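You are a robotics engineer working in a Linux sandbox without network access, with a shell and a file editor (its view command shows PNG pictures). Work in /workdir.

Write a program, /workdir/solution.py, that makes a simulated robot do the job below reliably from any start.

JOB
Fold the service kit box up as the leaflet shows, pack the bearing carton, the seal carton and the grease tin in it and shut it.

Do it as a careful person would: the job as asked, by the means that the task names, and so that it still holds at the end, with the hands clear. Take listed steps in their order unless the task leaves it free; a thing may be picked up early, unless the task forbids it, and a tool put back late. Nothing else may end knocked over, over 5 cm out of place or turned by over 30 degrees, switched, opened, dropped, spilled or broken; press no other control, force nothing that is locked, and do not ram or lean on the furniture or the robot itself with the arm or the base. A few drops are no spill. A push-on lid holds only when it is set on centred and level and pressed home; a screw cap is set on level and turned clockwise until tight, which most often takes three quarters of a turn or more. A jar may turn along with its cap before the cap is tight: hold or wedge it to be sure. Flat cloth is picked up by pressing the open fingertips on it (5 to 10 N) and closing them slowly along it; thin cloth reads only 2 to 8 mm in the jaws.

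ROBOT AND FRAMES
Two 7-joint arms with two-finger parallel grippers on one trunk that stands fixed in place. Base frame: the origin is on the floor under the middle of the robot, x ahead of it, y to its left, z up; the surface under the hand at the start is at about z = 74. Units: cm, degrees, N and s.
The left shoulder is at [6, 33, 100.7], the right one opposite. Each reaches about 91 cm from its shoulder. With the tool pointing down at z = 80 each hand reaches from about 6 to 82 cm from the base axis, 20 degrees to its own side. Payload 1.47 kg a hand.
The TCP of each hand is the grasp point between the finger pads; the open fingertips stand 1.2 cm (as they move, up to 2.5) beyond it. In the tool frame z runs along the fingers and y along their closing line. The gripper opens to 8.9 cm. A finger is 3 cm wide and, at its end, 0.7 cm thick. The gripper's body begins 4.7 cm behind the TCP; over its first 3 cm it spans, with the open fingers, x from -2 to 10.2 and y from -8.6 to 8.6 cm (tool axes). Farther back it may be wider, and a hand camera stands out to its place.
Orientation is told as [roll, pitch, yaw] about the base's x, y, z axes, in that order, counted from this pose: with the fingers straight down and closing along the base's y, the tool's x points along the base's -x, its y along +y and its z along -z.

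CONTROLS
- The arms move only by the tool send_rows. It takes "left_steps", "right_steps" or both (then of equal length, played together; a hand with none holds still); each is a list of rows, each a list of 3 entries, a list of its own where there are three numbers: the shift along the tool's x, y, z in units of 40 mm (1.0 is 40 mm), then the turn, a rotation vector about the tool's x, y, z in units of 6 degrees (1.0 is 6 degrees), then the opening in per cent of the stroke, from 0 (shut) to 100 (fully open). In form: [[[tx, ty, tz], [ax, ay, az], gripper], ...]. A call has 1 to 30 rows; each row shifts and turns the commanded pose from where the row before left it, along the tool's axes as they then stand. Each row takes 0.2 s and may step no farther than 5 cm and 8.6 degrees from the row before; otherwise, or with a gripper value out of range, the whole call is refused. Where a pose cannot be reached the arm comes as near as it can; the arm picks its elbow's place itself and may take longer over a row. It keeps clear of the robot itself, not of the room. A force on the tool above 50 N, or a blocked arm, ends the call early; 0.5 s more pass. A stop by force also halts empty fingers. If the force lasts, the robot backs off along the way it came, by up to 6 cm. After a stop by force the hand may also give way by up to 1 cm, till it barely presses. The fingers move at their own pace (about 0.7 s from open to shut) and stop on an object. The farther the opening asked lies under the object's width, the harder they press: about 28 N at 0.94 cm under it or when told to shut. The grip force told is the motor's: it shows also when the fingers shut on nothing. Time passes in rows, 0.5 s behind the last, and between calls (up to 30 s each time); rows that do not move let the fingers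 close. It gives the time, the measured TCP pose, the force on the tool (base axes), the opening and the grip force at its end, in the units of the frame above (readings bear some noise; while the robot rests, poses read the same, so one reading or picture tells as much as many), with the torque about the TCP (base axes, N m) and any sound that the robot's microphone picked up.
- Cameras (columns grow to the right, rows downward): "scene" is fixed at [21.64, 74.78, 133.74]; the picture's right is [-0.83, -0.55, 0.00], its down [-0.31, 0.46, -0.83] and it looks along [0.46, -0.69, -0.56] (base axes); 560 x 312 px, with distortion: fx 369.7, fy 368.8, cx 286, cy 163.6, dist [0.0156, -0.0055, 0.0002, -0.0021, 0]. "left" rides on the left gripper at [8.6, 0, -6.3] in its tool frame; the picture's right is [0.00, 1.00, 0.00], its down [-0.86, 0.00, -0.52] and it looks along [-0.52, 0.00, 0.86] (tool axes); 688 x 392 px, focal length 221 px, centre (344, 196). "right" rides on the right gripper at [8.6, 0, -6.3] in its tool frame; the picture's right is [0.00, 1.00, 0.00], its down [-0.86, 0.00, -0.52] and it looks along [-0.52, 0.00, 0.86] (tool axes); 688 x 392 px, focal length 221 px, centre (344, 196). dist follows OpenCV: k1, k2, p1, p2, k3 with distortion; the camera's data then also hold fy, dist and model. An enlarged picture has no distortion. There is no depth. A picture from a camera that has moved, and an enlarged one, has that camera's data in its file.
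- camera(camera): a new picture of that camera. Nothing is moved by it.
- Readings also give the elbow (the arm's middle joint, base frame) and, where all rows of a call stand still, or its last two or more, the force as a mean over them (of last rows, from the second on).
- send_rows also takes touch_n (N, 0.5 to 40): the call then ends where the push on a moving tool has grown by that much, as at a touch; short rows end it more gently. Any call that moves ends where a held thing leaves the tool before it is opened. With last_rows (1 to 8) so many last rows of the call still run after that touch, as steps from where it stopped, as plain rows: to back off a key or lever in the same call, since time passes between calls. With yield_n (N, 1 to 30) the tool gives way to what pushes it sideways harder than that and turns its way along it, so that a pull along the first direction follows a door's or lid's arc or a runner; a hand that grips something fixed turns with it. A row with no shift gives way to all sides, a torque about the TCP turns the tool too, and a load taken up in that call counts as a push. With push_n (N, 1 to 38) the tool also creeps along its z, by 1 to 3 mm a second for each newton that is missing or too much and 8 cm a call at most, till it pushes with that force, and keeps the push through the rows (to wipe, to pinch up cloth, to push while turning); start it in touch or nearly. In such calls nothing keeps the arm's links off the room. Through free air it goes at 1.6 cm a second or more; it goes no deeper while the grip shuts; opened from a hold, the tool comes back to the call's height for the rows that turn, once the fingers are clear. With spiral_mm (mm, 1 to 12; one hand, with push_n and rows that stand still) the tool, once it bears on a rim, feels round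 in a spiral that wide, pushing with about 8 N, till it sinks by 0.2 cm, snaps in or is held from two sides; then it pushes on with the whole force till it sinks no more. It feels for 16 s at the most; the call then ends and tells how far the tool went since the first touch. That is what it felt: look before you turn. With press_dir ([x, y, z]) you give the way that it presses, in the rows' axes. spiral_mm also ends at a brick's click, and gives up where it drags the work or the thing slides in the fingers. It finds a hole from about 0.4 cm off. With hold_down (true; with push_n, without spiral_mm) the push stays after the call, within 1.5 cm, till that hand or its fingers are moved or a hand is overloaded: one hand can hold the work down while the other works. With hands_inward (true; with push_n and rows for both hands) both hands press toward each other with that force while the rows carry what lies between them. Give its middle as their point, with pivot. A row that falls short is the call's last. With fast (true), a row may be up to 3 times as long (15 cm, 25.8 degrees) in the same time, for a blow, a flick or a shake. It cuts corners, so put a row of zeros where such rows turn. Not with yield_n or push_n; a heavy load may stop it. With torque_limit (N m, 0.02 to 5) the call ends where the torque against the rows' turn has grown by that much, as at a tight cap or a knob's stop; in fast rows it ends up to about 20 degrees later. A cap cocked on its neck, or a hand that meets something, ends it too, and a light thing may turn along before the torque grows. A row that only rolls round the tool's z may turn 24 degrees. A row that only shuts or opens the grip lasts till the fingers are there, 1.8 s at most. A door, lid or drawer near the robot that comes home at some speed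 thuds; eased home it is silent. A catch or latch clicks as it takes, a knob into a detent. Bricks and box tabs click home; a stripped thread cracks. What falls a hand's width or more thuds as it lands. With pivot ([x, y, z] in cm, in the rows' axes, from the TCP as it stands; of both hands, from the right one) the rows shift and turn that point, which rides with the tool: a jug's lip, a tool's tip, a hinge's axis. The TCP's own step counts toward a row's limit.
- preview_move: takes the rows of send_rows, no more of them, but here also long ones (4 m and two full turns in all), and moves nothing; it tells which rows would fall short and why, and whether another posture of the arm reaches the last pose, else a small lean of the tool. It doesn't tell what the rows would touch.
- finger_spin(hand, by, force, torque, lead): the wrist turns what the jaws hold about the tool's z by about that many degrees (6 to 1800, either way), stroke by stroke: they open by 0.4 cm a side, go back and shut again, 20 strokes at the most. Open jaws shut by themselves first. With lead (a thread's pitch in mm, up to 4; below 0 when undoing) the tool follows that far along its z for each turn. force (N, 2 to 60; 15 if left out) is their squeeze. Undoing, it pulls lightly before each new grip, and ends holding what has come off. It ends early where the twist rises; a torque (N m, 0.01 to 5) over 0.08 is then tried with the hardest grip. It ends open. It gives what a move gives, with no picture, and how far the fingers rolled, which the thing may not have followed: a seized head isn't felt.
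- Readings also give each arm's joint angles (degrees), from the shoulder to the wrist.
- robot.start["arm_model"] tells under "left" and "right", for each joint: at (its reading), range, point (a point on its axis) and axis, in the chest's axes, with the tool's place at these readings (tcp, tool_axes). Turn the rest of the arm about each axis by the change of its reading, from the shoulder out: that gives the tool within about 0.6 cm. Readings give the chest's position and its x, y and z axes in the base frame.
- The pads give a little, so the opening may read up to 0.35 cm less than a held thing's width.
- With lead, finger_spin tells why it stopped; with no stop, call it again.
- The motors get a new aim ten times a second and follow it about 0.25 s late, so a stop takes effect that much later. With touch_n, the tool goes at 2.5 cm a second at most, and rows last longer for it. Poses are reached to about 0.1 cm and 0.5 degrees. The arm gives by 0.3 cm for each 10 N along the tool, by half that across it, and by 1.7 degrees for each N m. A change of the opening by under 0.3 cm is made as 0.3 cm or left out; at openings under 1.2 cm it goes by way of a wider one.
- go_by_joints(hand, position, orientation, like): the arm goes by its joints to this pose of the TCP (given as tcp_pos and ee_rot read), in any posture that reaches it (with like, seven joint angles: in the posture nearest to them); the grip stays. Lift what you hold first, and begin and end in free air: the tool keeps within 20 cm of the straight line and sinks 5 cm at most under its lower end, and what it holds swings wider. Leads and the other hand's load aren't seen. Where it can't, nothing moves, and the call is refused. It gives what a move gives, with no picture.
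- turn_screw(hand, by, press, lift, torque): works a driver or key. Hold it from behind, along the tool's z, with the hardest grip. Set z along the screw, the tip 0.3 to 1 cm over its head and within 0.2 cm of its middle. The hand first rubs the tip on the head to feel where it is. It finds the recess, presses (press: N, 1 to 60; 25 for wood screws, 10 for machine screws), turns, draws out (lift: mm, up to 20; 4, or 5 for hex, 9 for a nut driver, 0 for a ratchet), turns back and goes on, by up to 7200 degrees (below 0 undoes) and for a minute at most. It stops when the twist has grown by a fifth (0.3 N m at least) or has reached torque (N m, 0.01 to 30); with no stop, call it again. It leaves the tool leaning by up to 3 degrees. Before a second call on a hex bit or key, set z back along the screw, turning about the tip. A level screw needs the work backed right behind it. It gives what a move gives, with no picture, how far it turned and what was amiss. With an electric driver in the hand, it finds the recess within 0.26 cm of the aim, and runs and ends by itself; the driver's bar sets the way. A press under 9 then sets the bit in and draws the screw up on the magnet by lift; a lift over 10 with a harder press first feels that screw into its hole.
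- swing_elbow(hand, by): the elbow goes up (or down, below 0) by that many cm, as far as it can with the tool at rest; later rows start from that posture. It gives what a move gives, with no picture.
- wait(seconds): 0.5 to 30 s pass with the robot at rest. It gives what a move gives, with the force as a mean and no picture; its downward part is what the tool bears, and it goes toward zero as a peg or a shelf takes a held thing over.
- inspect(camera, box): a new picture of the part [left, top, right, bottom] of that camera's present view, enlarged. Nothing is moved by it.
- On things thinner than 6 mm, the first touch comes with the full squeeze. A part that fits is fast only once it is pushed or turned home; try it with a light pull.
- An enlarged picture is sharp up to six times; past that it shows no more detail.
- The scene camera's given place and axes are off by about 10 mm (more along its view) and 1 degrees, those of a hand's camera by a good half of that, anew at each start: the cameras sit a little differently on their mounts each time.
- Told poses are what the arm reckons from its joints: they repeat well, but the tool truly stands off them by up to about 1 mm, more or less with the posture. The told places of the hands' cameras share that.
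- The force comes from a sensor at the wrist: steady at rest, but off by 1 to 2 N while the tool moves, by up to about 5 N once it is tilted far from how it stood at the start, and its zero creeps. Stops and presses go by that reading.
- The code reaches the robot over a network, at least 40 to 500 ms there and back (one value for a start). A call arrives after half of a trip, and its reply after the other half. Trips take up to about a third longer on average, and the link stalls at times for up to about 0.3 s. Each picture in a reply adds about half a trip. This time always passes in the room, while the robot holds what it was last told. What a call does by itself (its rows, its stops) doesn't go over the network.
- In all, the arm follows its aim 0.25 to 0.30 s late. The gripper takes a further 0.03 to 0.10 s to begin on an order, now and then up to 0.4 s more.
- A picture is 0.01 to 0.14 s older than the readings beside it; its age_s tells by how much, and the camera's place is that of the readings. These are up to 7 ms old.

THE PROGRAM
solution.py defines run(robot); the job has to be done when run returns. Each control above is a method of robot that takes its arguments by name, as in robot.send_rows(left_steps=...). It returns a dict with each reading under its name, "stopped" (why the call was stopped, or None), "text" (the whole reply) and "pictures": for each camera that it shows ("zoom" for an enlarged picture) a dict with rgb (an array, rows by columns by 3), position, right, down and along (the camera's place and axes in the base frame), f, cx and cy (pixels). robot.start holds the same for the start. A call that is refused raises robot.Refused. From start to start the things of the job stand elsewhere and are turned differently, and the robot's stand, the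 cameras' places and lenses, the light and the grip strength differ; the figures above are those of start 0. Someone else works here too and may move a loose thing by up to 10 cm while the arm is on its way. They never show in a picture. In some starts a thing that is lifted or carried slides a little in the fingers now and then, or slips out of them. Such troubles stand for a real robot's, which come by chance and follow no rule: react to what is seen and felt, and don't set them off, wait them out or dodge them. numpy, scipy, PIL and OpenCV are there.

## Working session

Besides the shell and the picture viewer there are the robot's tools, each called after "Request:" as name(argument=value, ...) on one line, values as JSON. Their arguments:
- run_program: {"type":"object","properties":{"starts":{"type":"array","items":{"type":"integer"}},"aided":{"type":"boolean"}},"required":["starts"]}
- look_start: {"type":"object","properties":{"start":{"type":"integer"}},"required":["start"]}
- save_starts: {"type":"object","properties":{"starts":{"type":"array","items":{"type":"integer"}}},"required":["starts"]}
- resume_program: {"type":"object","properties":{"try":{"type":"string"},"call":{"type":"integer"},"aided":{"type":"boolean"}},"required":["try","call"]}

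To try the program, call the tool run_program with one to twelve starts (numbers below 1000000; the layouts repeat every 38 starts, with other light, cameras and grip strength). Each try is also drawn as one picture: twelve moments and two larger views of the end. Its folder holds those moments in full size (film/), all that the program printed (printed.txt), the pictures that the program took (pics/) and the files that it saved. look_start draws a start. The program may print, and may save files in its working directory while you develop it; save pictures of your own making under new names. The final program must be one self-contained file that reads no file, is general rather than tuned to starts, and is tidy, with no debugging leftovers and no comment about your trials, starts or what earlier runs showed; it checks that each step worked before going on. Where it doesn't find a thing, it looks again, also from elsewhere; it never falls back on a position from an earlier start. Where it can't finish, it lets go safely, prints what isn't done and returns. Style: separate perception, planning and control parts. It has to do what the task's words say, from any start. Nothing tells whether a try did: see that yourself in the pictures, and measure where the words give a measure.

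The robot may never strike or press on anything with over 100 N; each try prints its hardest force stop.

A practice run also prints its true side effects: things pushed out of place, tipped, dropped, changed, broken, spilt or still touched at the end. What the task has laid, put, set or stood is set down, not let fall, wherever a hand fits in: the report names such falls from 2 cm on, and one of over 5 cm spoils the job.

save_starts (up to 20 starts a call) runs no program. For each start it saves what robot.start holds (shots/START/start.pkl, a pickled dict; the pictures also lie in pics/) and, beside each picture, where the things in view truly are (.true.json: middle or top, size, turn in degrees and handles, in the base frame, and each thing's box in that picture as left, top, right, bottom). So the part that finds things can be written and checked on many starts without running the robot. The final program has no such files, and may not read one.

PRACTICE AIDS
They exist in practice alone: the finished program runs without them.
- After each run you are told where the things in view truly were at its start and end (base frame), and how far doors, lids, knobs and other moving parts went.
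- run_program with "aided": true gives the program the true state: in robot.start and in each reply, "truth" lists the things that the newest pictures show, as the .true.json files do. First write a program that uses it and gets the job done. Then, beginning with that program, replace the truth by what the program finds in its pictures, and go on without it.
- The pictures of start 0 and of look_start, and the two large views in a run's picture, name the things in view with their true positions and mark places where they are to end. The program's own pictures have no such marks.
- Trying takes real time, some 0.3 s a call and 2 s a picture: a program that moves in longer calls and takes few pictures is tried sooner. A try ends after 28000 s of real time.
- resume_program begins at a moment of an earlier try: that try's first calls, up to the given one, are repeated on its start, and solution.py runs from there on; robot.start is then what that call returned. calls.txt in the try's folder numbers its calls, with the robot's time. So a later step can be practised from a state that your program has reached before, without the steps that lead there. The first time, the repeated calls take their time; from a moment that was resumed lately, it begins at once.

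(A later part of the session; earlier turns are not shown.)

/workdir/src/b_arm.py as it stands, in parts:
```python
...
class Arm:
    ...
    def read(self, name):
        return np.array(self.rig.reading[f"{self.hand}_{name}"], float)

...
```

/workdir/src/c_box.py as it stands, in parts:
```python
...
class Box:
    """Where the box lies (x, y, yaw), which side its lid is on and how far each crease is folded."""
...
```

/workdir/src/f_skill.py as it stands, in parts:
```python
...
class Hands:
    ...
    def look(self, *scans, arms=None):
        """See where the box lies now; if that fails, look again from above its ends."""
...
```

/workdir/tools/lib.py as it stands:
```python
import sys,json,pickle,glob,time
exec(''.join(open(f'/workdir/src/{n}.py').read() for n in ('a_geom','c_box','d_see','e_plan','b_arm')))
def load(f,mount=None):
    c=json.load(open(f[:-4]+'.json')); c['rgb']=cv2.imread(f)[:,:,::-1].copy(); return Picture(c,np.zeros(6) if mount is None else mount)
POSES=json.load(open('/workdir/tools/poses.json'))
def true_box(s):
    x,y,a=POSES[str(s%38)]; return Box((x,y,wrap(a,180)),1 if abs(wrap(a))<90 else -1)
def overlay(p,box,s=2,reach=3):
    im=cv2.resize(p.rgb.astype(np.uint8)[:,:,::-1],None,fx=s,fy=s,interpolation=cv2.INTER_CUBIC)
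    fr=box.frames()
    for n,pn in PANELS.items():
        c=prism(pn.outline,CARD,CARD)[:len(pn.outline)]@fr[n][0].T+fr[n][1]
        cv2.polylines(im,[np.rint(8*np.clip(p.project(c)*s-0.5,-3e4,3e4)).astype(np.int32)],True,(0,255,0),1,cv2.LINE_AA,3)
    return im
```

Request:
run_program(starts=[33], aided=true)

```text
start 33: the program ran to its end; ended at 328 s after 179 calls; force stops 0; side effects: none; picture: runs/059_start33/film.png
truly, at the start (base frame, cm): service kit box middle [53.2, -4.5, 74.1], turned -7.0 degrees; bearing carton middle [48.8, -34.0, 74.8], turned 114.0 degrees; service kit box inside top [53.3, -4.3, 74.3], turned -7.0 degrees; seal carton middle [58.8, -47.4, 74.8], turned 176.0 degrees; grease tin middle [73.7, 26.6, 74.9], turned 94.0 degrees; service kit box left back ear middle [43.5, 6.8, 74.1], turned to 0.0 degrees (shut 90.0, open 0.0); service kit box left lid wing middle [45.5, 16.5, 74.1], turned to 0.0 degrees (shut 90.0, open 0.0); service kit box left side middle [42.3, -3.1, 74.1], turned to 0.0 degrees (shut 90.0, open 0.0); service kit box back wall middle [54.4, 5.6, 74.1], turned to -0.0 degrees (shut 90.0, open 0.0); service kit box lid middle [55.6, 15.0, 74.1], turned to 0.0 degrees (shut 90.0, open 0.0); service kit box left front ear middle [41.1, -13.2, 74.1], turned to 0.0 degrees (shut 90.0, open 0.0); service kit box inner wall middle [51.5, -18.9, 74.1], turned to 0.0 degrees (shut 90.0, open 0.0); service kit box wall top middle [51.8, -16.7, 74.1], turned to 0.0 degrees (shut 90.0, open 0.0); service kit box front wall middle [52.1, -14.5, 74.1], turned to -0.0 degrees (shut 90.0, open 0.0); service kit box lid flap middle [56.6, 24.1, 74.1], turned to 0.0 degrees (shut 90.0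, open 0.0); service kit box right lid wing middle [65.7, 14.1, 74.1], turned to 0.0 degrees (shut 90.0, open 0.0)
truly, at the end (base frame, cm): service kit box middle [52.4, -5.3, 74.2], turned -1.0 degrees; bearing carton middle [48.8, -34.0, 74.8], turned 114.0 degrees; service kit box inside top [52.4, -5.2, 74.3], turned -1.0 degrees; seal carton middle [58.8, -47.4, 74.8], turned 176.0 degrees; grease tin middle [73.7, 26.6, 74.9], turned 94.0 degrees; service kit box inner wall middle [52.0, -19.8, 74.2], turned to -0.0 degrees (shut 90.0, open 0.0); service kit box wall top middle [52.1, -17.6, 74.2], turned to -0.0 degrees (shut 90.0, open 0.0); service kit box right side middle [61.3, -5.6, 76.1], turned to 96.8 degrees (shut 90.0, open 0.0); service kit box back wall middle [52.7, 4.7, 74.2], turned to -0.0 degrees (shut 90.0, open 0.0); service kit box front wall middle [52.2, -15.4, 74.2], turned to 0.4 degrees (shut 90.0, open 0.0); service kit box right back ear middle [63.1, 3.7, 76.2], turned to -45.4 degrees (shut 90.0, open 0.0); service kit box right front ear middle [62.8, -15.1, 76.2], turned to -45.3 degrees (shut 90.0, open 0.0); service kit box left side middle [41.3, -5.1, 74.2], turned to 1.3 degrees (shut 90.0, open 0.0); service kit box left back ear middle [41.6, 4.9, 74.2], turned to 0.0 degrees (shut 90.0, open 0.0); service kit box left front ear middle [41.1, -15.2, 74.2], turned to 0.0 degrees (shut 90.0, open 0.0); service kit box lid middle [52.9, 14.3, 74.1], turned to 0.0 degrees (shut 90.0, open 0.0)
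truly, parts that move: service kit box left back ear turns from 90 (shut) to 0 (open) degrees: 0 at the start, 0 to 0 on the way, 0 at the end; service kit box left lid wing turns from 90 (shut) to 0 (open) degrees: 0 at the start, 0 to 0 on the way, 0 at the end; service kit box left side turns from 90 (shut) to 0 (open) degrees: 0 at the start, 0 to 7.1 on the way, 1.3 at the end; service kit box back wall turns from 90 (shut) to 0 (open) degrees: -0 at the start, -0 to 12.8 on the way, -0 at the end; service kit box lid turns from 90 (shut) to 0 (open) degrees: 0 at the start, 0 to 1 on the way, 0 at the end; service kit box left front ear turns from 90 (shut) to 0 (open) degrees: 0 at the start, 0 to 0 on the way, 0 at the end; service kit box inner wall turns from 90 (shut) to 0 (open) degrees: 0 at the start, 0 to 0 on the way, -0 at the end; service kit box wall top turns from 90 (shut) to 0 (open) degrees: 0 at the start, 0 to 0 on the way, -0 at the end
== find the blank @0 t=0.0
survey [53.2 -4.5 -6.8] 1 [-0.04 -0.07 -0.2 ] edge 33.5 goal [53.  -5.5  0. ] [-0.69  0.08  0.23 -0.15  0.05 -0.45] [-0.22 -0.13 -0.34 -0.07  0.02  0.23] ('b', array([0., 0.])) ('s', array([0.3, 0.2])) ('g', array([ 0.1, -0.3]))
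== fold the sides up @14 t=23.6
  look@22  (239, 31) [-0.1  -0.33 -0.56]
  look@33  (262, 31) [-0.04 -0.32 -0.08]
drag@33  |  [51.8 -5.7 -4. ]
  look@43  (226, 44) [-0.08 -0.33 -0.39]
  look@54  (259, 31) [-0.04 -0.3  -0.06]
drag@54  |  [51.9 -5.7 -3.1]
  look@64  (239, 30) [-0.1  -0.33 -0.44]
  look@75  (261, 27) [-0.02 -0.31  0.16]
drag@75  |  [52.1 -5.6 -2.5]
  look@85  (234, 42) [-0.1  -0.35 -0.3 ]
  look@96  (262, 26) [-0.03 -0.32 -0.11]
drag@96  |  [52.3 -5.6 -1.9]
heave@129  | fS=8 fW=2 
  look@137  (408, 16) [ 0.03 -0.05 -0.03] fS=17/14
lift@151 fS 5  | fS=42 
  look@154  (185, 28) [-0.1  -0.02  0.01] fS=38/42
overbend@163 fS 150 28 12  | fS=96 
  look@166  (154, 45) [ 0.02 -0.05  0.15] fS=51/96
overbend@174 fS 150 38 28  | fS=97 
  look@177  (154, 49) [-0.01 -0.03 -0.12] fS=50/97
Stopped: the far side does not stay up. Not done: fold the sides up.
end fS=97 fFE=-45 fBE=-45 cpu 11
```

```bash
cd /workdir; ls runs/059_start33 runs/059_start33/pics | grep -v json | tr '\n' ' '; cat > tools/ov.py <<'E'
# ov.py run look... : overlay of the stored estimate (or truth with t) on that look's pictures
exec(open('/workdir/tools/lib.py').read())
def getlook(run,n):
    d=glob.glob(f'/workdir/runs/{int(run):03d}_*')[0]; f=glob.glob(f'{d}/**/look{int(n):04d}.pkl',recursive=True)[0]
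    place,ls,angles,mounts,things,tp,ta,scans,k=pickle.load(open(f,'rb'))
    fs=sorted(x for x in glob.glob(d+'/pics/*.png') if 'scene' not in x and int(x.split('/')[-1].split('_')[0])<=int(n))
    fs.sort(key=lambda x:int(x.split('/')[-1].split('_')[0])); fs=fs[-k:]
    P=[load(x,mounts['left' if 'left' in x else 'right']) for x in fs]
    return Box(place,ls,angles),(None if tp is None else Box(tp,ls,{a:(0 if np.isnan(b) else b) for a,b in ta.items()})),P,scans
if __name__=='__main__':
    rows=[]
    for a in sys.argv[2:]:
        b,t,P,_=getlook(sys.argv[1],a.rstrip('t')); ims=[overlay(p,t if a.endswith('t') else b,1) for p in P]
        rows.append(np.hstack(ims+[ims[0]*0]*(2-len(ims))))
    cv2.imwrite('/workdir/v/m.png',np.vstack(rows))
E

```

```text
runs/059_start33: calls.txt film film.png look0022.pkl look0033.pkl look0043.pkl look0054.pkl look0064.pkl look0075.pkl look0085.pkl look0096.pkl look0101.pkl look0107.pkl look0137.pkl look0141.pkl look0147.pkl look0154.pkl look0166.pkl look0177.pkl pics printed.txt solution.py table.pkl  runs/059_start33/pics: 000_left.png 000_right.png 000_scene.png 004_left.png 005_right.png 009_left.png 010_right.png 016_left.png 017_right.png 026_left.png 027_right.png 040_left.png 041_right.png 053_left.png 054_right.png 066_left.png 067_right.png 079_left.png 080_right.png 092_left.png 093_right.png 104_left.png 105_right.png 117_left.png 118_right.png 123_left.png 124_right.png 130_left.png 131_right.png 164_left.png 165_right.png 169_left.png 170_right.png 175_left.png 176_right.png 183_left.png 184_right.png 197_left.png 198_right.png 210_left.png 211_right.png 
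```

```bash
cd /workdir && ls && wc -l src/*.py dev/*.py tools/*.py && cat mk.sh && cat dev/hooks.py && cat tools/ov.py tools/lib.py
```

```text
__pycache__
dev
mk.sh
pics
runs
shots
solution.py
src
start0
tools
v
   141 src/a_geom.py
   171 src/b_arm.py
   112 src/c_box.py
   321 src/d_see.py
   228 src/e_plan.py
   421 src/f_skill.py
   271 src/g_job.py
   123 dev/base.py
    27 dev/e1.py
    14 dev/e10.py
    23 dev/e11.py
    14 dev/e12.py
    15 dev/e13.py
    41 dev/e2.py
    30 dev/e3.py
    18 dev/e4.py
    27 dev/e5.py
    13 dev/e6.py
    25 dev/e7.py
    13 dev/e8.py
    21 dev/e9.py
    16 dev/f1.py
    12 dev/f10.py
    10 dev/f11.py
     8 dev/f12.py
    20 dev/f13.py
    17 dev/f14.py
     7 dev/f15.py
    12 dev/f16.py
     3 dev/f17.py
     6 dev/f2.py
     6 dev/f3.py
    13 dev/f4.py
     8 dev/f5.py
     9 dev/f6.py
    26 dev/f7.py
    15 dev/f8.py
    11 dev/f9.py
    91 dev/hooks.py
     1 dev/model.py
    80 dev/prim.py
   128 dev/prim2.py
    67 dev/prim3.py
    59 dev/util.py
    20 tools/fitc.py
    34 tools/geo.py
    14 tools/lib.py
    17 tools/mont.py
    15 tools/ov.py
    22 tools/plane.py
    14 tools/summ.py
    14 tools/top.py
  2844 total
#!/bin/sh
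# mk.sh final | mk.sh [python line appended after the dev hooks]
cd /workdir; S="src/a_geom.py src/c_box.py src/d_see.py src/e_plan.py src/b_arm.py src/f_skill.py src/g_job.py"
if [ "$1" = final ]; then cat $S > solution.py; else cat $S dev/model.py dev/hooks.py > solution.py; printf '%s\n' "$@" >> solution.py; fi
python3 -m py_compile solution.py


# ---------------------------------------------------------------- dev only
import time as _time, pickle as _pickle, copy as _copy
_T = {}
_AB = {'far side':'fS','near side':'nS','far front ear':'fFE','near front ear':'nFE','far back ear':'fBE','near back ear':'nBE','front wall':'FW','wall top':'WT','inner wall':'IW','back wall':'BW','lid':'LID','far wing':'fW','near wing':'nW','flap':'FL'}
_J = []
def _note(reply):
    for t in reply.get('truth') or []:
        _T[t['name'].replace('service kit box', '').strip()] = t
def _tname(n, ls):
    far, near = ('right', 'left') if ls > 0 else ('left', 'right')
    return n.replace('far', far).replace('near', near).replace('wing', 'lid wing').replace('flap', 'lid flap')
def _tplace(ls):
    if '' not in _T: return None
    A = [(0, 0)]; B = [_T['']['centre'][:2]]
    for n, p in {'back wall': (0, 8.15), 'front wall': (0, -8.15), 'left side': (-9.15, 0), 'right side': (9.15, 0)}.items():
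        if n in _T and np.linalg.norm(np.array(_T[n]['pivot'][:2]) - B[0]) - np.hypot(*p) < 0.15: A.append(p); B.append(_T[n]['pivot'][:2])
    A = np.array(A, float); B = np.array(B, float); A0 = A - A.mean(0); B0 = B - B.mean(0)
    a = np.degrees(np.arctan2((A0[:, 0] * B0[:, 1] - A0[:, 1] * B0[:, 0]).sum(), (A0 * B0).sum())) if len(A) > 2 else _T['']['yaw']
    c = B.mean(0) - turn(UP, a)[:2, :2] @ A.mean(0)
    return vec(c[0], c[1], wrap(a, 180))
def _true(n):
    t = _T.get(_tname(n, _J[0].box.lid_side)); return t['now'] if t else float('nan')
def _state(names=None):
    return ' '.join(f"{_AB[n]}={_true(n):.0f}" for n in (names or _AB) if names or abs(_true(n)) > 2) if _T else ''
class _Spy:
    def __init__(s, robot): s._r = robot; s.start = robot.start; s.Refused = robot.Refused; s.n = 0; _note(robot.start)
    def __getattr__(s, c):
        def call(**k):
            try: r = getattr(s._r, c)(**k)
            except s._r.Refused as e:
                print('   REFUSED', c, k.get('hand'), str(e)[:150]); raise
            s.n += 1; _note(r)
            if r.get('stopped') and 'touch_n' not in k: print(f'   STOP@{s.n}', r['stopped'][:110])
            for l in r['text'].split('\n'):
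                if re.search('short by|heard:', l): print(f'   !!@{s.n}', l[:130])
            return r
        return call
def _wrap(cls, name, after):
    plain = getattr(cls, name)
    def f(self, *a, **k):
        out = plain(self, *a, **k); after(self, out, *a, **k); return out
    setattr(cls, name, f)
def _looked(eyes, ok, scans=()):
    b = eyes.box; tp = _tplace(b.lid_side); big = []
    for n, ab in _AB.items():
        t = _true(n); e = b.angles[n]
        if n in [s[0] for s in scans] or (abs(e - t) > 4 and 'ear' not in n): big.append(f"{ab}={e:.0f}" + (f"/{t:.0f}" if _T else ''))
    err = b.place - tp if tp is not None else b.place
    if not ok or big or np.abs(err[:2]).max() > 0.15 and _T:
        print(f"  look@{eyes.robot.n}", '' if ok else 'BAD', eyes.agreement, err.round(2), *big)
    _pickle.dump((b.place, b.lid_side, b.angles, eyes.mounts, {n: (t.foot, t.yaw) for n, t in eyes.things.items()}, tp, {n: _true(n) for n in _AB}, scans, len(eyes.pictures)), open(f'look{eyes.robot.n:04d}.pkl', 'wb'))
_wrap(Eyes, 'follow_box', _looked)
_wrap(Eyes, 'measure_ear', lambda e, o, n: print(f"  ear {_AB[n]}={e.box.angles[n]:.0f}/{_true(n):.0f}"))
def _surveyed(j, o):
    tp = _tplace(j.box.lid_side)
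    print('survey', j.box.place.round(1), j.box.lid_side, None if tp is None else (j.box.place - tp).round(2), 'edge', j.eyes.edge, 'goal', j.bench.work_place(j.box.lid_side), *[m.round(2) for m in j.eyes.mounts.values()],
          *[(n[0], (t.foot[:2] - (_T[n]['centre'][:2] if n in _T else 0)).round(1)) for n, t in j.eyes.things.items()])
    _pickle.dump((j.eyes.clear, j.eyes.edge), open('table.pkl', 'wb'))
_wrap(Hands, 'survey', _surveyed)
for _n in ('drag', 'heave', 'tip_over', 'lift', 'overbend', 'fold_ear', 'hook_front', 'roll_front', 'seat_front', 'transfer', 'shut_lid'):
    def _said(j, out, *a, _n=_n, **k):
        args = [(_AB.get(x, x) if isinstance(x, str) else x.name[0] if isinstance(x, Kind) else round(float(x))) for x in a if isinstance(x, (str, int, float, Kind))]
        print(f"{_n}@{j.eyes.robot.n}", *args, '' if out is None else out if isinstance(out, (bool, np.bool_)) else round(out, 2), '|', _state([x for x in a if isinstance(x, str)]) if _n != 'transfer' else '', j.box.place.round(1) if _n == 'drag' else '')
    _wrap(Hands, _n, _said)
_run = run
def run(robot):
    _init = Job.__init__; _steps = Job.steps
    def init(j, r):
        _init(j, r); _J[:] = [j]
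        if RESUME:
            place, ls, angles, mounts, things, clear, edge = _pickle.loads(bytes.fromhex(RESUME))
            j.eyes.box = Box(place, ls, angles)
            for h in HANDS: j.eyes.mounts[h][:] = mounts[h]
            j.eyes.things = {k.name: Thing(k, *things[k.name]) for k in KINDS if k.name in things}
            j.bench = Bench(np.unpackbits(clear).reshape(Ground.SHAPE) > 0, edge); j.back, j.front = j.arms[::ls]
            SETUP(j)
    def steps(j):
        def timed(name, f):
            def g():
                print(f'== {name} @{j.eyes.robot.n} t={j.rig.reading.get("t")}'); f()
            return name, g
        return [timed(*s) for s in _steps(j)[FIRST:LAST]]
    Job.__init__ = init; Job.steps = steps
    if RESUME:
        robot.start.update({k: v for k, v in MODEL.items() if k not in robot.start})
        if not all(h in robot.start.get('pictures', {}) for h in HANDS):
            robot.start['pictures'] = {h: robot.camera(camera=h)['pictures'][h] for h in HANDS}
    _run(_Spy(robot)); print('end', _state(), 'cpu', round(_time.process_time()))
RESUME = None; FIRST = 0; LAST = 99; SETUP = lambda j: None
# ov.py run look... : overlay of the stored estimate (or truth with t) on that look's pictures
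exec(open('/workdir/tools/lib.py').read())
def getlook(run,n):
    d=glob.glob(f'/workdir/runs/{int(run):03d}_*')[0]; f=glob.glob(f'{d}/**/look{int(n):04d}.pkl',recursive=True)[0]
    place,ls,angles,mounts,things,tp,ta,scans,k=pickle.load(open(f,'rb'))
    fs=sorted(x for x in glob.glob(d+'/pics/*.png') if 'scene' not in x and int(x.split('/')[-1].split('_')[0])<=int(n))
    fs.sort(key=lambda x:int(x.split('/')[-1].split('_')[0])); fs=fs[-k:]
    P=[load(x,mounts['left' if 'left' in x else 'right']) for x in fs]
    return Box(place,ls,angles),(None if tp is None else Box(tp,ls,{a:(0 if np.isnan(b) else b) for a,b in ta.items()})),P,scans
if __name__=='__main__':
    rows=[]
    for a in sys.argv[2:]:
        b,t,P,_=getlook(sys.argv[1],a.rstrip('t')); ims=[overlay(p,t if a.endswith('t') else b,1) for p in P]
        rows.append(np.hstack(ims+[ims[0]*0]*(2-len(ims))))
    cv2.imwrite('/workdir/v/m.png',np.vstack(rows))
import sys,json,pickle,glob,time
exec(''.join(open(f'/workdir/src/{n}.py').read() for n in ('a_geom','c_box','d_see','e_plan','b_arm')))
def load(f,mount=None):
    c=json.load(open(f[:-4]+'.json')); c['rgb']=cv2.imread(f)[:,:,::-1].copy(); return Picture(c,np.zeros(6) if mount is None else mount)
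POSES=json.load(open('/workdir/tools/poses.json'))
def true_box(s):
    x,y,a=POSES[str(s%38)]; return Box((x,y,wrap(a,180)),1 if abs(wrap(a))<90 else -1)
def overlay(p,box,s=2,reach=3):
    im=cv2.resize(p.rgb.astype(np.uint8)[:,:,::-1],None,fx=s,fy=s,interpolation=cv2.INTER_CUBIC)
    fr=box.frames()
    for n,pn in PANELS.items():
        c=prism(pn.outline,CARD,CARD)[:len(pn.outline)]@fr[n][0].T+fr[n][1]
        cv2.polylines(im,[np.rint(8*np.clip(p.project(c)*s-0.5,-3e4,3e4)).astype(np.int32)],True,(0,255,0),1,cv2.LINE_AA,3)
    return im
```

```bash
cd /workdir && cat src/a_geom.py src/c_box.py src/b_arm.py
```

```text
import re
from collections import namedtuple

import cv2
import numpy as np
from scipy.optimize import least_squares
from scipy.spatial.transform import Rotation

# ======================================================================
# Geometry helpers
# ======================================================================

HANDS = ("left", "right")
UP = np.array([0.0, 0.0, 1.0])
TOOL_DOWN = np.diag([-1.0, 1.0, -1.0])
STROKE = 8.88
TIP_THICKNESS = 0.6
TIP_HALF_WIDTH = 1.5


class Trouble(Exception):
    """A step could not be done."""


def vec(*values):
    return np.array(values, float)


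def unit(v):
    v = np.asarray(v, float)
    return v / np.linalg.norm(v)


def sin(degrees):
    return np.sin(np.radians(degrees))


def cos(degrees):
    return np.cos(np.radians(degrees))


def wrap(degrees, period=360.0):
    return (degrees + period / 2) % period - period / 2


def spun(rotation_vector):
    return cv2.Rodrigues(np.asarray(rotation_vector, float))[0]


def turn(axis, degrees):
    return spun(unit(axis) * np.radians(degrees))


def rotvec(matrix):
    return Rotation.from_matrix(matrix).as_rotvec()


def tool_axes(along, camera_side):
    """Tool axes with the fingers along one direction and the camera toward another."""
    z = unit(along)
    x = unit(np.asarray(camera_side, float) - z * (z @ camera_side))
    return np.column_stack([x, np.cross(z, x), z])


def tip_length(opening):
    """How far the fingertips stand beyond the TCP at this opening."""
    spread = 3.546 - (STROKE - opening) / 2
    return np.sqrt(5.5 ** 2 - spread ** 2) - 3.004


def tips_at(point, axes, opening=0.0, across=0.0):
    """The pose that puts the fingertips at a point; across picks a place along the tips' width."""
    return point - axes @ (across, 0, tip_length(opening)), axes, opening


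def raised(pose, height):
    return (pose[0] + UP * height,) + tuple(pose[1:])


def swung(pose, centre, axis, degrees):
    """A pose turned about a line."""
    rotation = turn(axis, degrees)
    return (centre + rotation @ (pose[0] - centre), rotation @ pose[1]) + tuple(pose[2:])


def between(start, end, step=3.0, angle=8.0, rows=1):
    """Evenly spaced poses on the straight way from one pose to another."""
    (p, a), (q, b) = start[:2], end[:2]
    spin = rotvec(a.T @ b)
    n = int(max(rows, np.ceil(np.linalg.norm(q - p) / step), np.ceil(np.degrees(np.linalg.norm(spin)) / angle)))
    return [(p + (q - p) * k / n, a @ spun(spin * k / n)) + tuple(end[2:])
            for k in range(1, n + 1)]


class Kinematics:
    """One arm's joint model, used to choose plain elbow-up postures."""

    def __init__(self, model, chest, chest_axes):
        axes = np.array(chest_axes, float).T
        self.at = np.array(model["at"], float)
        self.range = np.array(model["range"], float)
        self.axis = [axes @ unit(a) for a in model["axis"]]
        self.point = [chest + axes @ p for p in model["point"]]
        self.tcp = chest + axes @ model["tcp"]
        self.tool = Rotation.from_matrix(axes @ np.array(model["tool_axes"], float).T).as_matrix()

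    def chain(self, joints):
        """The tool's pose, and a point on each joint's axis with that axis."""
        rotation, shift, hinges = np.eye(3), np.zeros(3), []
        for axis, point, change in zip(self.axis, self.point, joints - self.at):
            hinges.append((rotation @ point + shift, rotation @ axis))
            step = turn(axis, change)
            shift = shift + rotation @ (point - step @ point)
            rotation = rotation @ step
        return rotation @ self.tcp + shift, rotation @ self.tool, hinges

    def forward(self, joints):
        return self.chain(joints)[:2]

    def give(self, joints, force, torque):
        """Shift (cm) and turn (rad) of the tool under a force (N) and a torque (N m)."""
        tcp, axes, hinges = self.chain(joints)
        jacobian = np.array([np.concatenate([np.cross(a, tcp - p) / 100, a]) for p, a in hinges]).T
        motion = jacobian @ jacobian.T @ np.concatenate([force, torque]) / 950
        along = axes[:, 2] * (axes[:, 2] @ force)
        return 100 * motion[:3] + 0.027 * along + 0.019 * (force - along), motion[3:] + 0.028 * torque

    def posture(self, position, axes):
        """Joint angles that reach the pose with the elbow up, or None."""
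        reach = position - 20 * axes[:, 2] - self.point[0]
        heading = np.degrees(np.arctan2(reach[1], reach[0]))
        camera = np.degrees(np.arctan2(axes[1, 0], axes[0, 0]))
        mirror = np.sign(self.axis[0][2])
        seed = vec(mirror * heading, 15, 0, 125, 0, 40, mirror * np.clip(wrap(heading - camera), -165, 165))

        def error(joints):
            p, r = self.forward(joints)
            return np.concatenate([p - position, 20 * rotvec(r.T @ axes), 0.001 * (joints - seed)[[2, 4]]])

        fit = least_squares(error, seed, bounds=(self.range[:, 0] + 3, self.range[:, 1] - 3), max_nfev=60)
        return fit.x if np.abs(fit.fun[:6]).max() < 0.2 else None


# ======================================================================
# The box as a set of hinged panels
# ======================================================================
# In the box's frame u runs away from the robot, v from the front wall to the lid and z up
# from the table. Panels are drawn where they lie in the flat blank.

TABLE = 74.0
CARD = 0.3
SIDE_U, FRONT_V, EAR_V, WALL, LID_V, WING_U, FLAP_V = 9.15, 8.15, 7.82, 3.81, 11.96, 8.7, 27.26
WALL_TOP, WING_DEPTH, FLAP_DEPTH = 0.67, 3.15, 3.04
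SIDES = {1: "far", -1: "near"}
ENDS = {-1: "front", 1: "back"}

Panel = namedtuple("Panel", "parent hinge outward outline")


def blank_panels():
    def across(parent, start, end, *half_widths):
        half = list(zip(half_widths, (start, end)))
        return Panel(parent, vec(0, start, CARD / 2), vec(0, np.sign(end - start), 0),
                     np.array(half + [(-u, v) for u, v in half[::-1]]))

    panels = {
        "base": across(None, -FRONT_V, FRONT_V, SIDE_U, SIDE_U),
        "front wall": across("base", -FRONT_V, -FRONT_V - WALL, 9.25, 9.25),
        "wall top": across("front wall", -FRONT_V - WALL, -FRONT_V - WALL - WALL_TOP, 8.85, 8.85),
        "inner wall": across("wall top", -FRONT_V - WALL - WALL_TOP, -16.3, 8.85, 8.7),
        "back wall": across("base", FRONT_V, LID_V, 9.25, 9.25),
        "lid": across("back wall", LID_V, FLAP_V, WING_U, WING_U),
        "flap": across("lid", FLAP_V, FLAP_V + FLAP_DEPTH, 8.3, 7.2),
    }
    for k, side in SIDES.items():
        def mirrored(*outline):
            return np.array(outline) * (k, 1)

        rim = SIDE_U + WALL
        panels[f"{side} side"] = Panel("base", vec(k * SIDE_U, 0, CARD / 2), vec(k, 0, 0),
                                       mirrored((SIDE_U, -EAR_V), (rim, -EAR_V), (rim, EAR_V), (SIDE_U, EAR_V)))
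        for e, end in ((-1, -12.8), (1, 12.4)):
            panels[f"{side} {ENDS[e]} ear"] = Panel(
                f"{side} side", vec(0, e * EAR_V, CARD / 2), vec(0, e, 0),
                mirrored((9.4, e * EAR_V), (12.85, e * EAR_V), (12.85, end - 2 * e), (11.85, end), (9.4, end)))
        panels[f"{side} wing"] = Panel(
            "lid", vec(k * WING_U, 0, CARD / 2), vec(k, 0, 0),
            mirrored((WING_U, 12.5), (9.9, 12.8), (10.9, 13.55), (11.6, 14.7), (11.85, 16), (11.85, 25.6), (WING_U, 26.75)))
        panels[f"{side} tab"] = Panel("inner wall", vec(0, -16.3, CARD / 2), vec(0, -1, 0),
                                      mirrored((3.3, -16.3), (6.8, -16.3), (6.6, -16.6), (3.5, -16.6)))
    return panels


PANELS = blank_panels()


class Box:
    """Where the box lies (x, y, yaw), which side its lid is on and how far each crease is folded."""

    def __init__(self, place, lid_side, angles=None):
        self.place, self.lid_side = np.array(place, float), lid_side
        self.angles = {**dict.fromkeys(PANELS, 0.0), **(angles or {})}
        self.origin = vec(*self.place[:2], TABLE)
        self.axes = turn(UP, self.place[2]) * (1, lid_side, 1)

    def at(self, place):
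        return Box(place, self.lid_side, self.angles)

    def folded(self, angles):
        return Box(self.place, self.lid_side, {**self.angles, **angles})

    def point(self, u, v, z=0.0):
        return self.origin + self.axes @ (u, v, z)

    def direction(self, u, v, z=0.0):
        return self.axes @ (u, v, z)

    def local(self, points):
        return (points - self.origin) @ self.axes

    def frames(self):
        """For each panel, the matrix and the shift that take it from the flat blank into the room."""
        frames = {None: (self.axes, self.origin)}
        for name, panel in PANELS.items():
            matrix, shift = frames[panel.parent]
            fold = spun(vec(panel.outward[1], -panel.outward[0], 0) * np.radians(self.angles[name]))
            frames[name] = matrix @ fold, shift + matrix @ (panel.hinge - fold @ panel.hinge)
        return frames

    def corners(self):
        """The corners of each panel, of both its faces."""
        frames = self.frames()
        return {name: prism(panel.outline, 0, CARD) @ frames[name][0].T + frames[name][1]
                for name, panel in PANELS.items()}


def prism(outline, bottom, top):
    return np.vstack([np.c_[outline, np.full(len(outline), z)] for z in (bottom, top)])


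def rim_points(panel, spacing=0.6):
    """Points along a panel's outline, with the outline's outward normal at each."""
    points, normals = [], []
    for start, end in zip(panel.outline, np.roll(panel.outline, -1, 0)):
        count = int(np.linalg.norm(end - start) / spacing)
        normal = unit((end - start)[::-1] * (1, -1))
        normal *= np.sign(normal @ (start - panel.outline.mean(0)))
        points += [(*(start + (end - start) * (i + 1) / (count + 1)), 0) for i in range(count)]
        normals += [(*normal, 0)] * count
    return np.array(points), np.array(normals)


RIMS = {name: rim_points(panel) for name, panel in PANELS.items()}


# ======================================================================
# Control: the arms
# ======================================================================

class Rig:
    """The robot with its latest readings and its two arms."""

    def __init__(self, robot):
        self.robot = robot
        self.reading = dict(robot.start)
        self.clicks = 0
        self.arms = {hand: Arm(self, hand) for hand in HANDS}

    def call(self, control, **arguments):
        reply = getattr(self.robot, control)(**arguments)
        self.reading.update(reply)
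        self.clicks += sum(line.count("click") for line in re.findall(r"heard:.*", reply["text"]))
        for hand, arm in self.arms.items():
            if f"({hand} hand)" in (reply["stopped"] or "") and hand + "_steps" not in arguments:
                arm.aim = arm.pose
        return reply

    def together(self, ways):
        """Play one way of equal length for each arm; gives why it stopped early, or None."""
        for first in range(0, len(next(iter(ways.values()))), 30):
            parts = {arm: way[first:first + 30] for arm, way in ways.items()}
            stopped = self.call("send_rows", **{arm.hand + "_steps": arm.rows(part) for arm, part in parts.items()})["stopped"]
            for arm, part in parts.items():
                arm.aim = arm.pose if stopped else tuple(part[-1][:2])
            if stopped:
                return stopped
        return None


class Arm:
    """One arm. It keeps the pose last asked for, since rows count from there."""

    def __init__(self, rig, hand):
        self.rig, self.hand = rig, hand
        start = rig.reading
        self.side = 1.0 if hand == "left" else -1.0
        self.model = Kinematics(start["arm_model"][hand], np.array(start["chest position"]), start["chest axes"])
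        self.aim = self.pose
        self.opening = min(self.width, STROKE)
        self.way_out = []
        self.duty = None

    def read(self, name):
        return np.array(self.rig.reading[f"{self.hand}_{name}"], float)

    @property
    def pose(self):
        return self.read("tcp_pos"), Rotation.from_euler("xyz", self.read("ee_rot"), degrees=True).as_matrix() @ TOOL_DOWN

    @property
    def force(self):
        return self.read("contact_force")

    @property
    def width(self):
        return float(self.read("width"))

    @property
    def tip(self):
        position, axes = self.pose
        return position + axes[:, 2] * tip_length(self.width)

    def rows(self, way):
        (p, a), opening, rows = self.aim, self.opening, []
        for q, b, *rest in way:
            opening = rest[0] if rest else opening
            rows.append([(a.T @ (q - p) / 4).tolist(), (np.degrees(rotvec(a.T @ b)) / 6).tolist(),
                         float(np.clip(100 * opening / STROKE, 0, 100))])
            p, a = q, b
        return rows

    def follow(self, way, heed_grip=False, **options):
        """Play a list of (position, axes[, opening]); gives why it stopped early, or None.

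        Card that leaves the fingers ends the way only with heed_grip."""
        way = [pose for start, end in zip([self.aim] + way, way) for pose in between(start, end, 4.5, 8.4)]
        while way:
            part, way = way[:30], way[30:]
            rows = self.rows(part)
            reply = self.rig.call("send_rows", **{self.hand + "_steps": rows}, **options)
            stopped = reply["stopped"]
            if not stopped:
                self.aim, self.opening = tuple(part[-1][:2]), rows[-1][2] * STROKE / 100
                if "short by" in reply["text"] and np.linalg.norm(self.pose[0] - self.aim[0]) > 1.5:
                    self.aim = self.pose
                    return "out of reach"
                continue
            found = re.search(r"in row (\d+)", stopped)
            row = min(int(found.group(1)), len(part)) - 1 if found else len(part) - 1
            self.opening = rows[row][2] * STROKE / 100
            before, after = (self.aim if row == 0 else part[row - 1]), part[row]
            line = after[0] - before[0]
            if "row's line" in stopped and line @ line > 1e-8:
                share = (self.pose[0] - before[0]) @ line / (line @ line)
                spin = rotvec(before[1].T @ after[1]) * np.clip(share, 0, 1)
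                self.aim = before[0] + line * share, before[1] @ spun(spin)
            else:
                self.aim = self.pose
            if heed_grip or "left the tool" not in stopped:
                return stopped
            rest = part[row + 1:] or part[-1:]
            way = between(self.aim, rest[0], 4.5, 8.4) + rest[1:] + way
        return None

    def sweep(self, way, **options):
        """Play a way that has to run to its end."""
        stopped = self.follow(way, **options)
        if stopped:
            raise Trouble(f"the {self.hand} hand was stopped: {stopped}")

    def line(self, pose, rows=1, step=3.0):
        return between(self.aim, pose, step, rows=rows)

    def shift(self, by, rows=1, step=3.0, **options):
        return self.follow(self.line((self.aim[0] + by, self.aim[1]), rows, step), **options)

    def rise(self, z, opening=None):
        """Go straight up to this height, if below it."""
        opening = self.opening if opening is None else opening
        if self.aim[0][2] < z - 0.5 or abs(opening - self.opening) > 0.3:
            self.follow(self.line((vec(*self.aim[0][:2], max(z, self.aim[0][2])), self.aim[1], opening), 2))

    def travel(self, position, axes):
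        """Go through free air to a pose, in the plain posture."""
        posture = self.model.posture(position, axes)
        if posture is None:
            raise Trouble(f"the {self.hand} hand cannot reach {np.round(position, 1)}")
        angles = Rotation.from_matrix(axes @ TOOL_DOWN).as_euler("xyz", degrees=True)
        try:
            self.rig.call("go_by_joints", hand=self.hand, position=position.tolist(),
                          orientation=angles.tolist(), like=posture.tolist())
        except self.rig.robot.Refused:
            self.follow(self.line((position, axes)))
        if np.linalg.norm(self.pose[0] - position) > 0.6:
            self.aim = self.pose
            raise Trouble(f"the {self.hand} hand did not get to {np.round(position, 1)}")
        self.aim = position, axes

    def loaded(self, pose, force, point):
        """What to ask for so that the tool stands at a pose while a force bears on a point of it."""
        shift, spin = self.model.give(self.read("joint angles"), force, np.cross(point - pose[0], force) / 100)
        return (pose[0] - shift, spun(-spin) @ pose[1]) + tuple(pose[2:])

    def touch(self, by, newtons=3.0, step=0.3):
        """Move until something is felt; tells whether it was."""
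        return self.shift(by, step=step, touch_n=newtons) is not None

    def press_down(self, newtons, point, stay=True):
        """From a touch, press straight down; with stay, keep the force while the other hand works."""
        pose = self.pose
        goal = self.loaded(pose, newtons * UP, point)
        self.way_out = between(goal, pose, rows=4) + [raised(pose, z) for z in (0.3, 0.6)]
        self.follow(self.line(goal, 4))
        if stay:
            way = unit(goal[0] - pose[0])
            self.rig.call("send_rows", **{self.hand + "_steps": self.rows([self.aim] * 2)},
                          push_n=-newtons * way[2], hold_down=True, press_dir=(self.aim[1].T @ way).tolist())

    def let_go(self, rise=9.0):
        """Undo a press or a pinch the way it was put on, so that nothing is dragged, and rise."""
        way, self.way_out, self.duty = self.way_out, [], None
        if way:
            self.follow(way + between(way[-1], raised(way[-1], rise), rows=4))
            self.aim = self.pose
```

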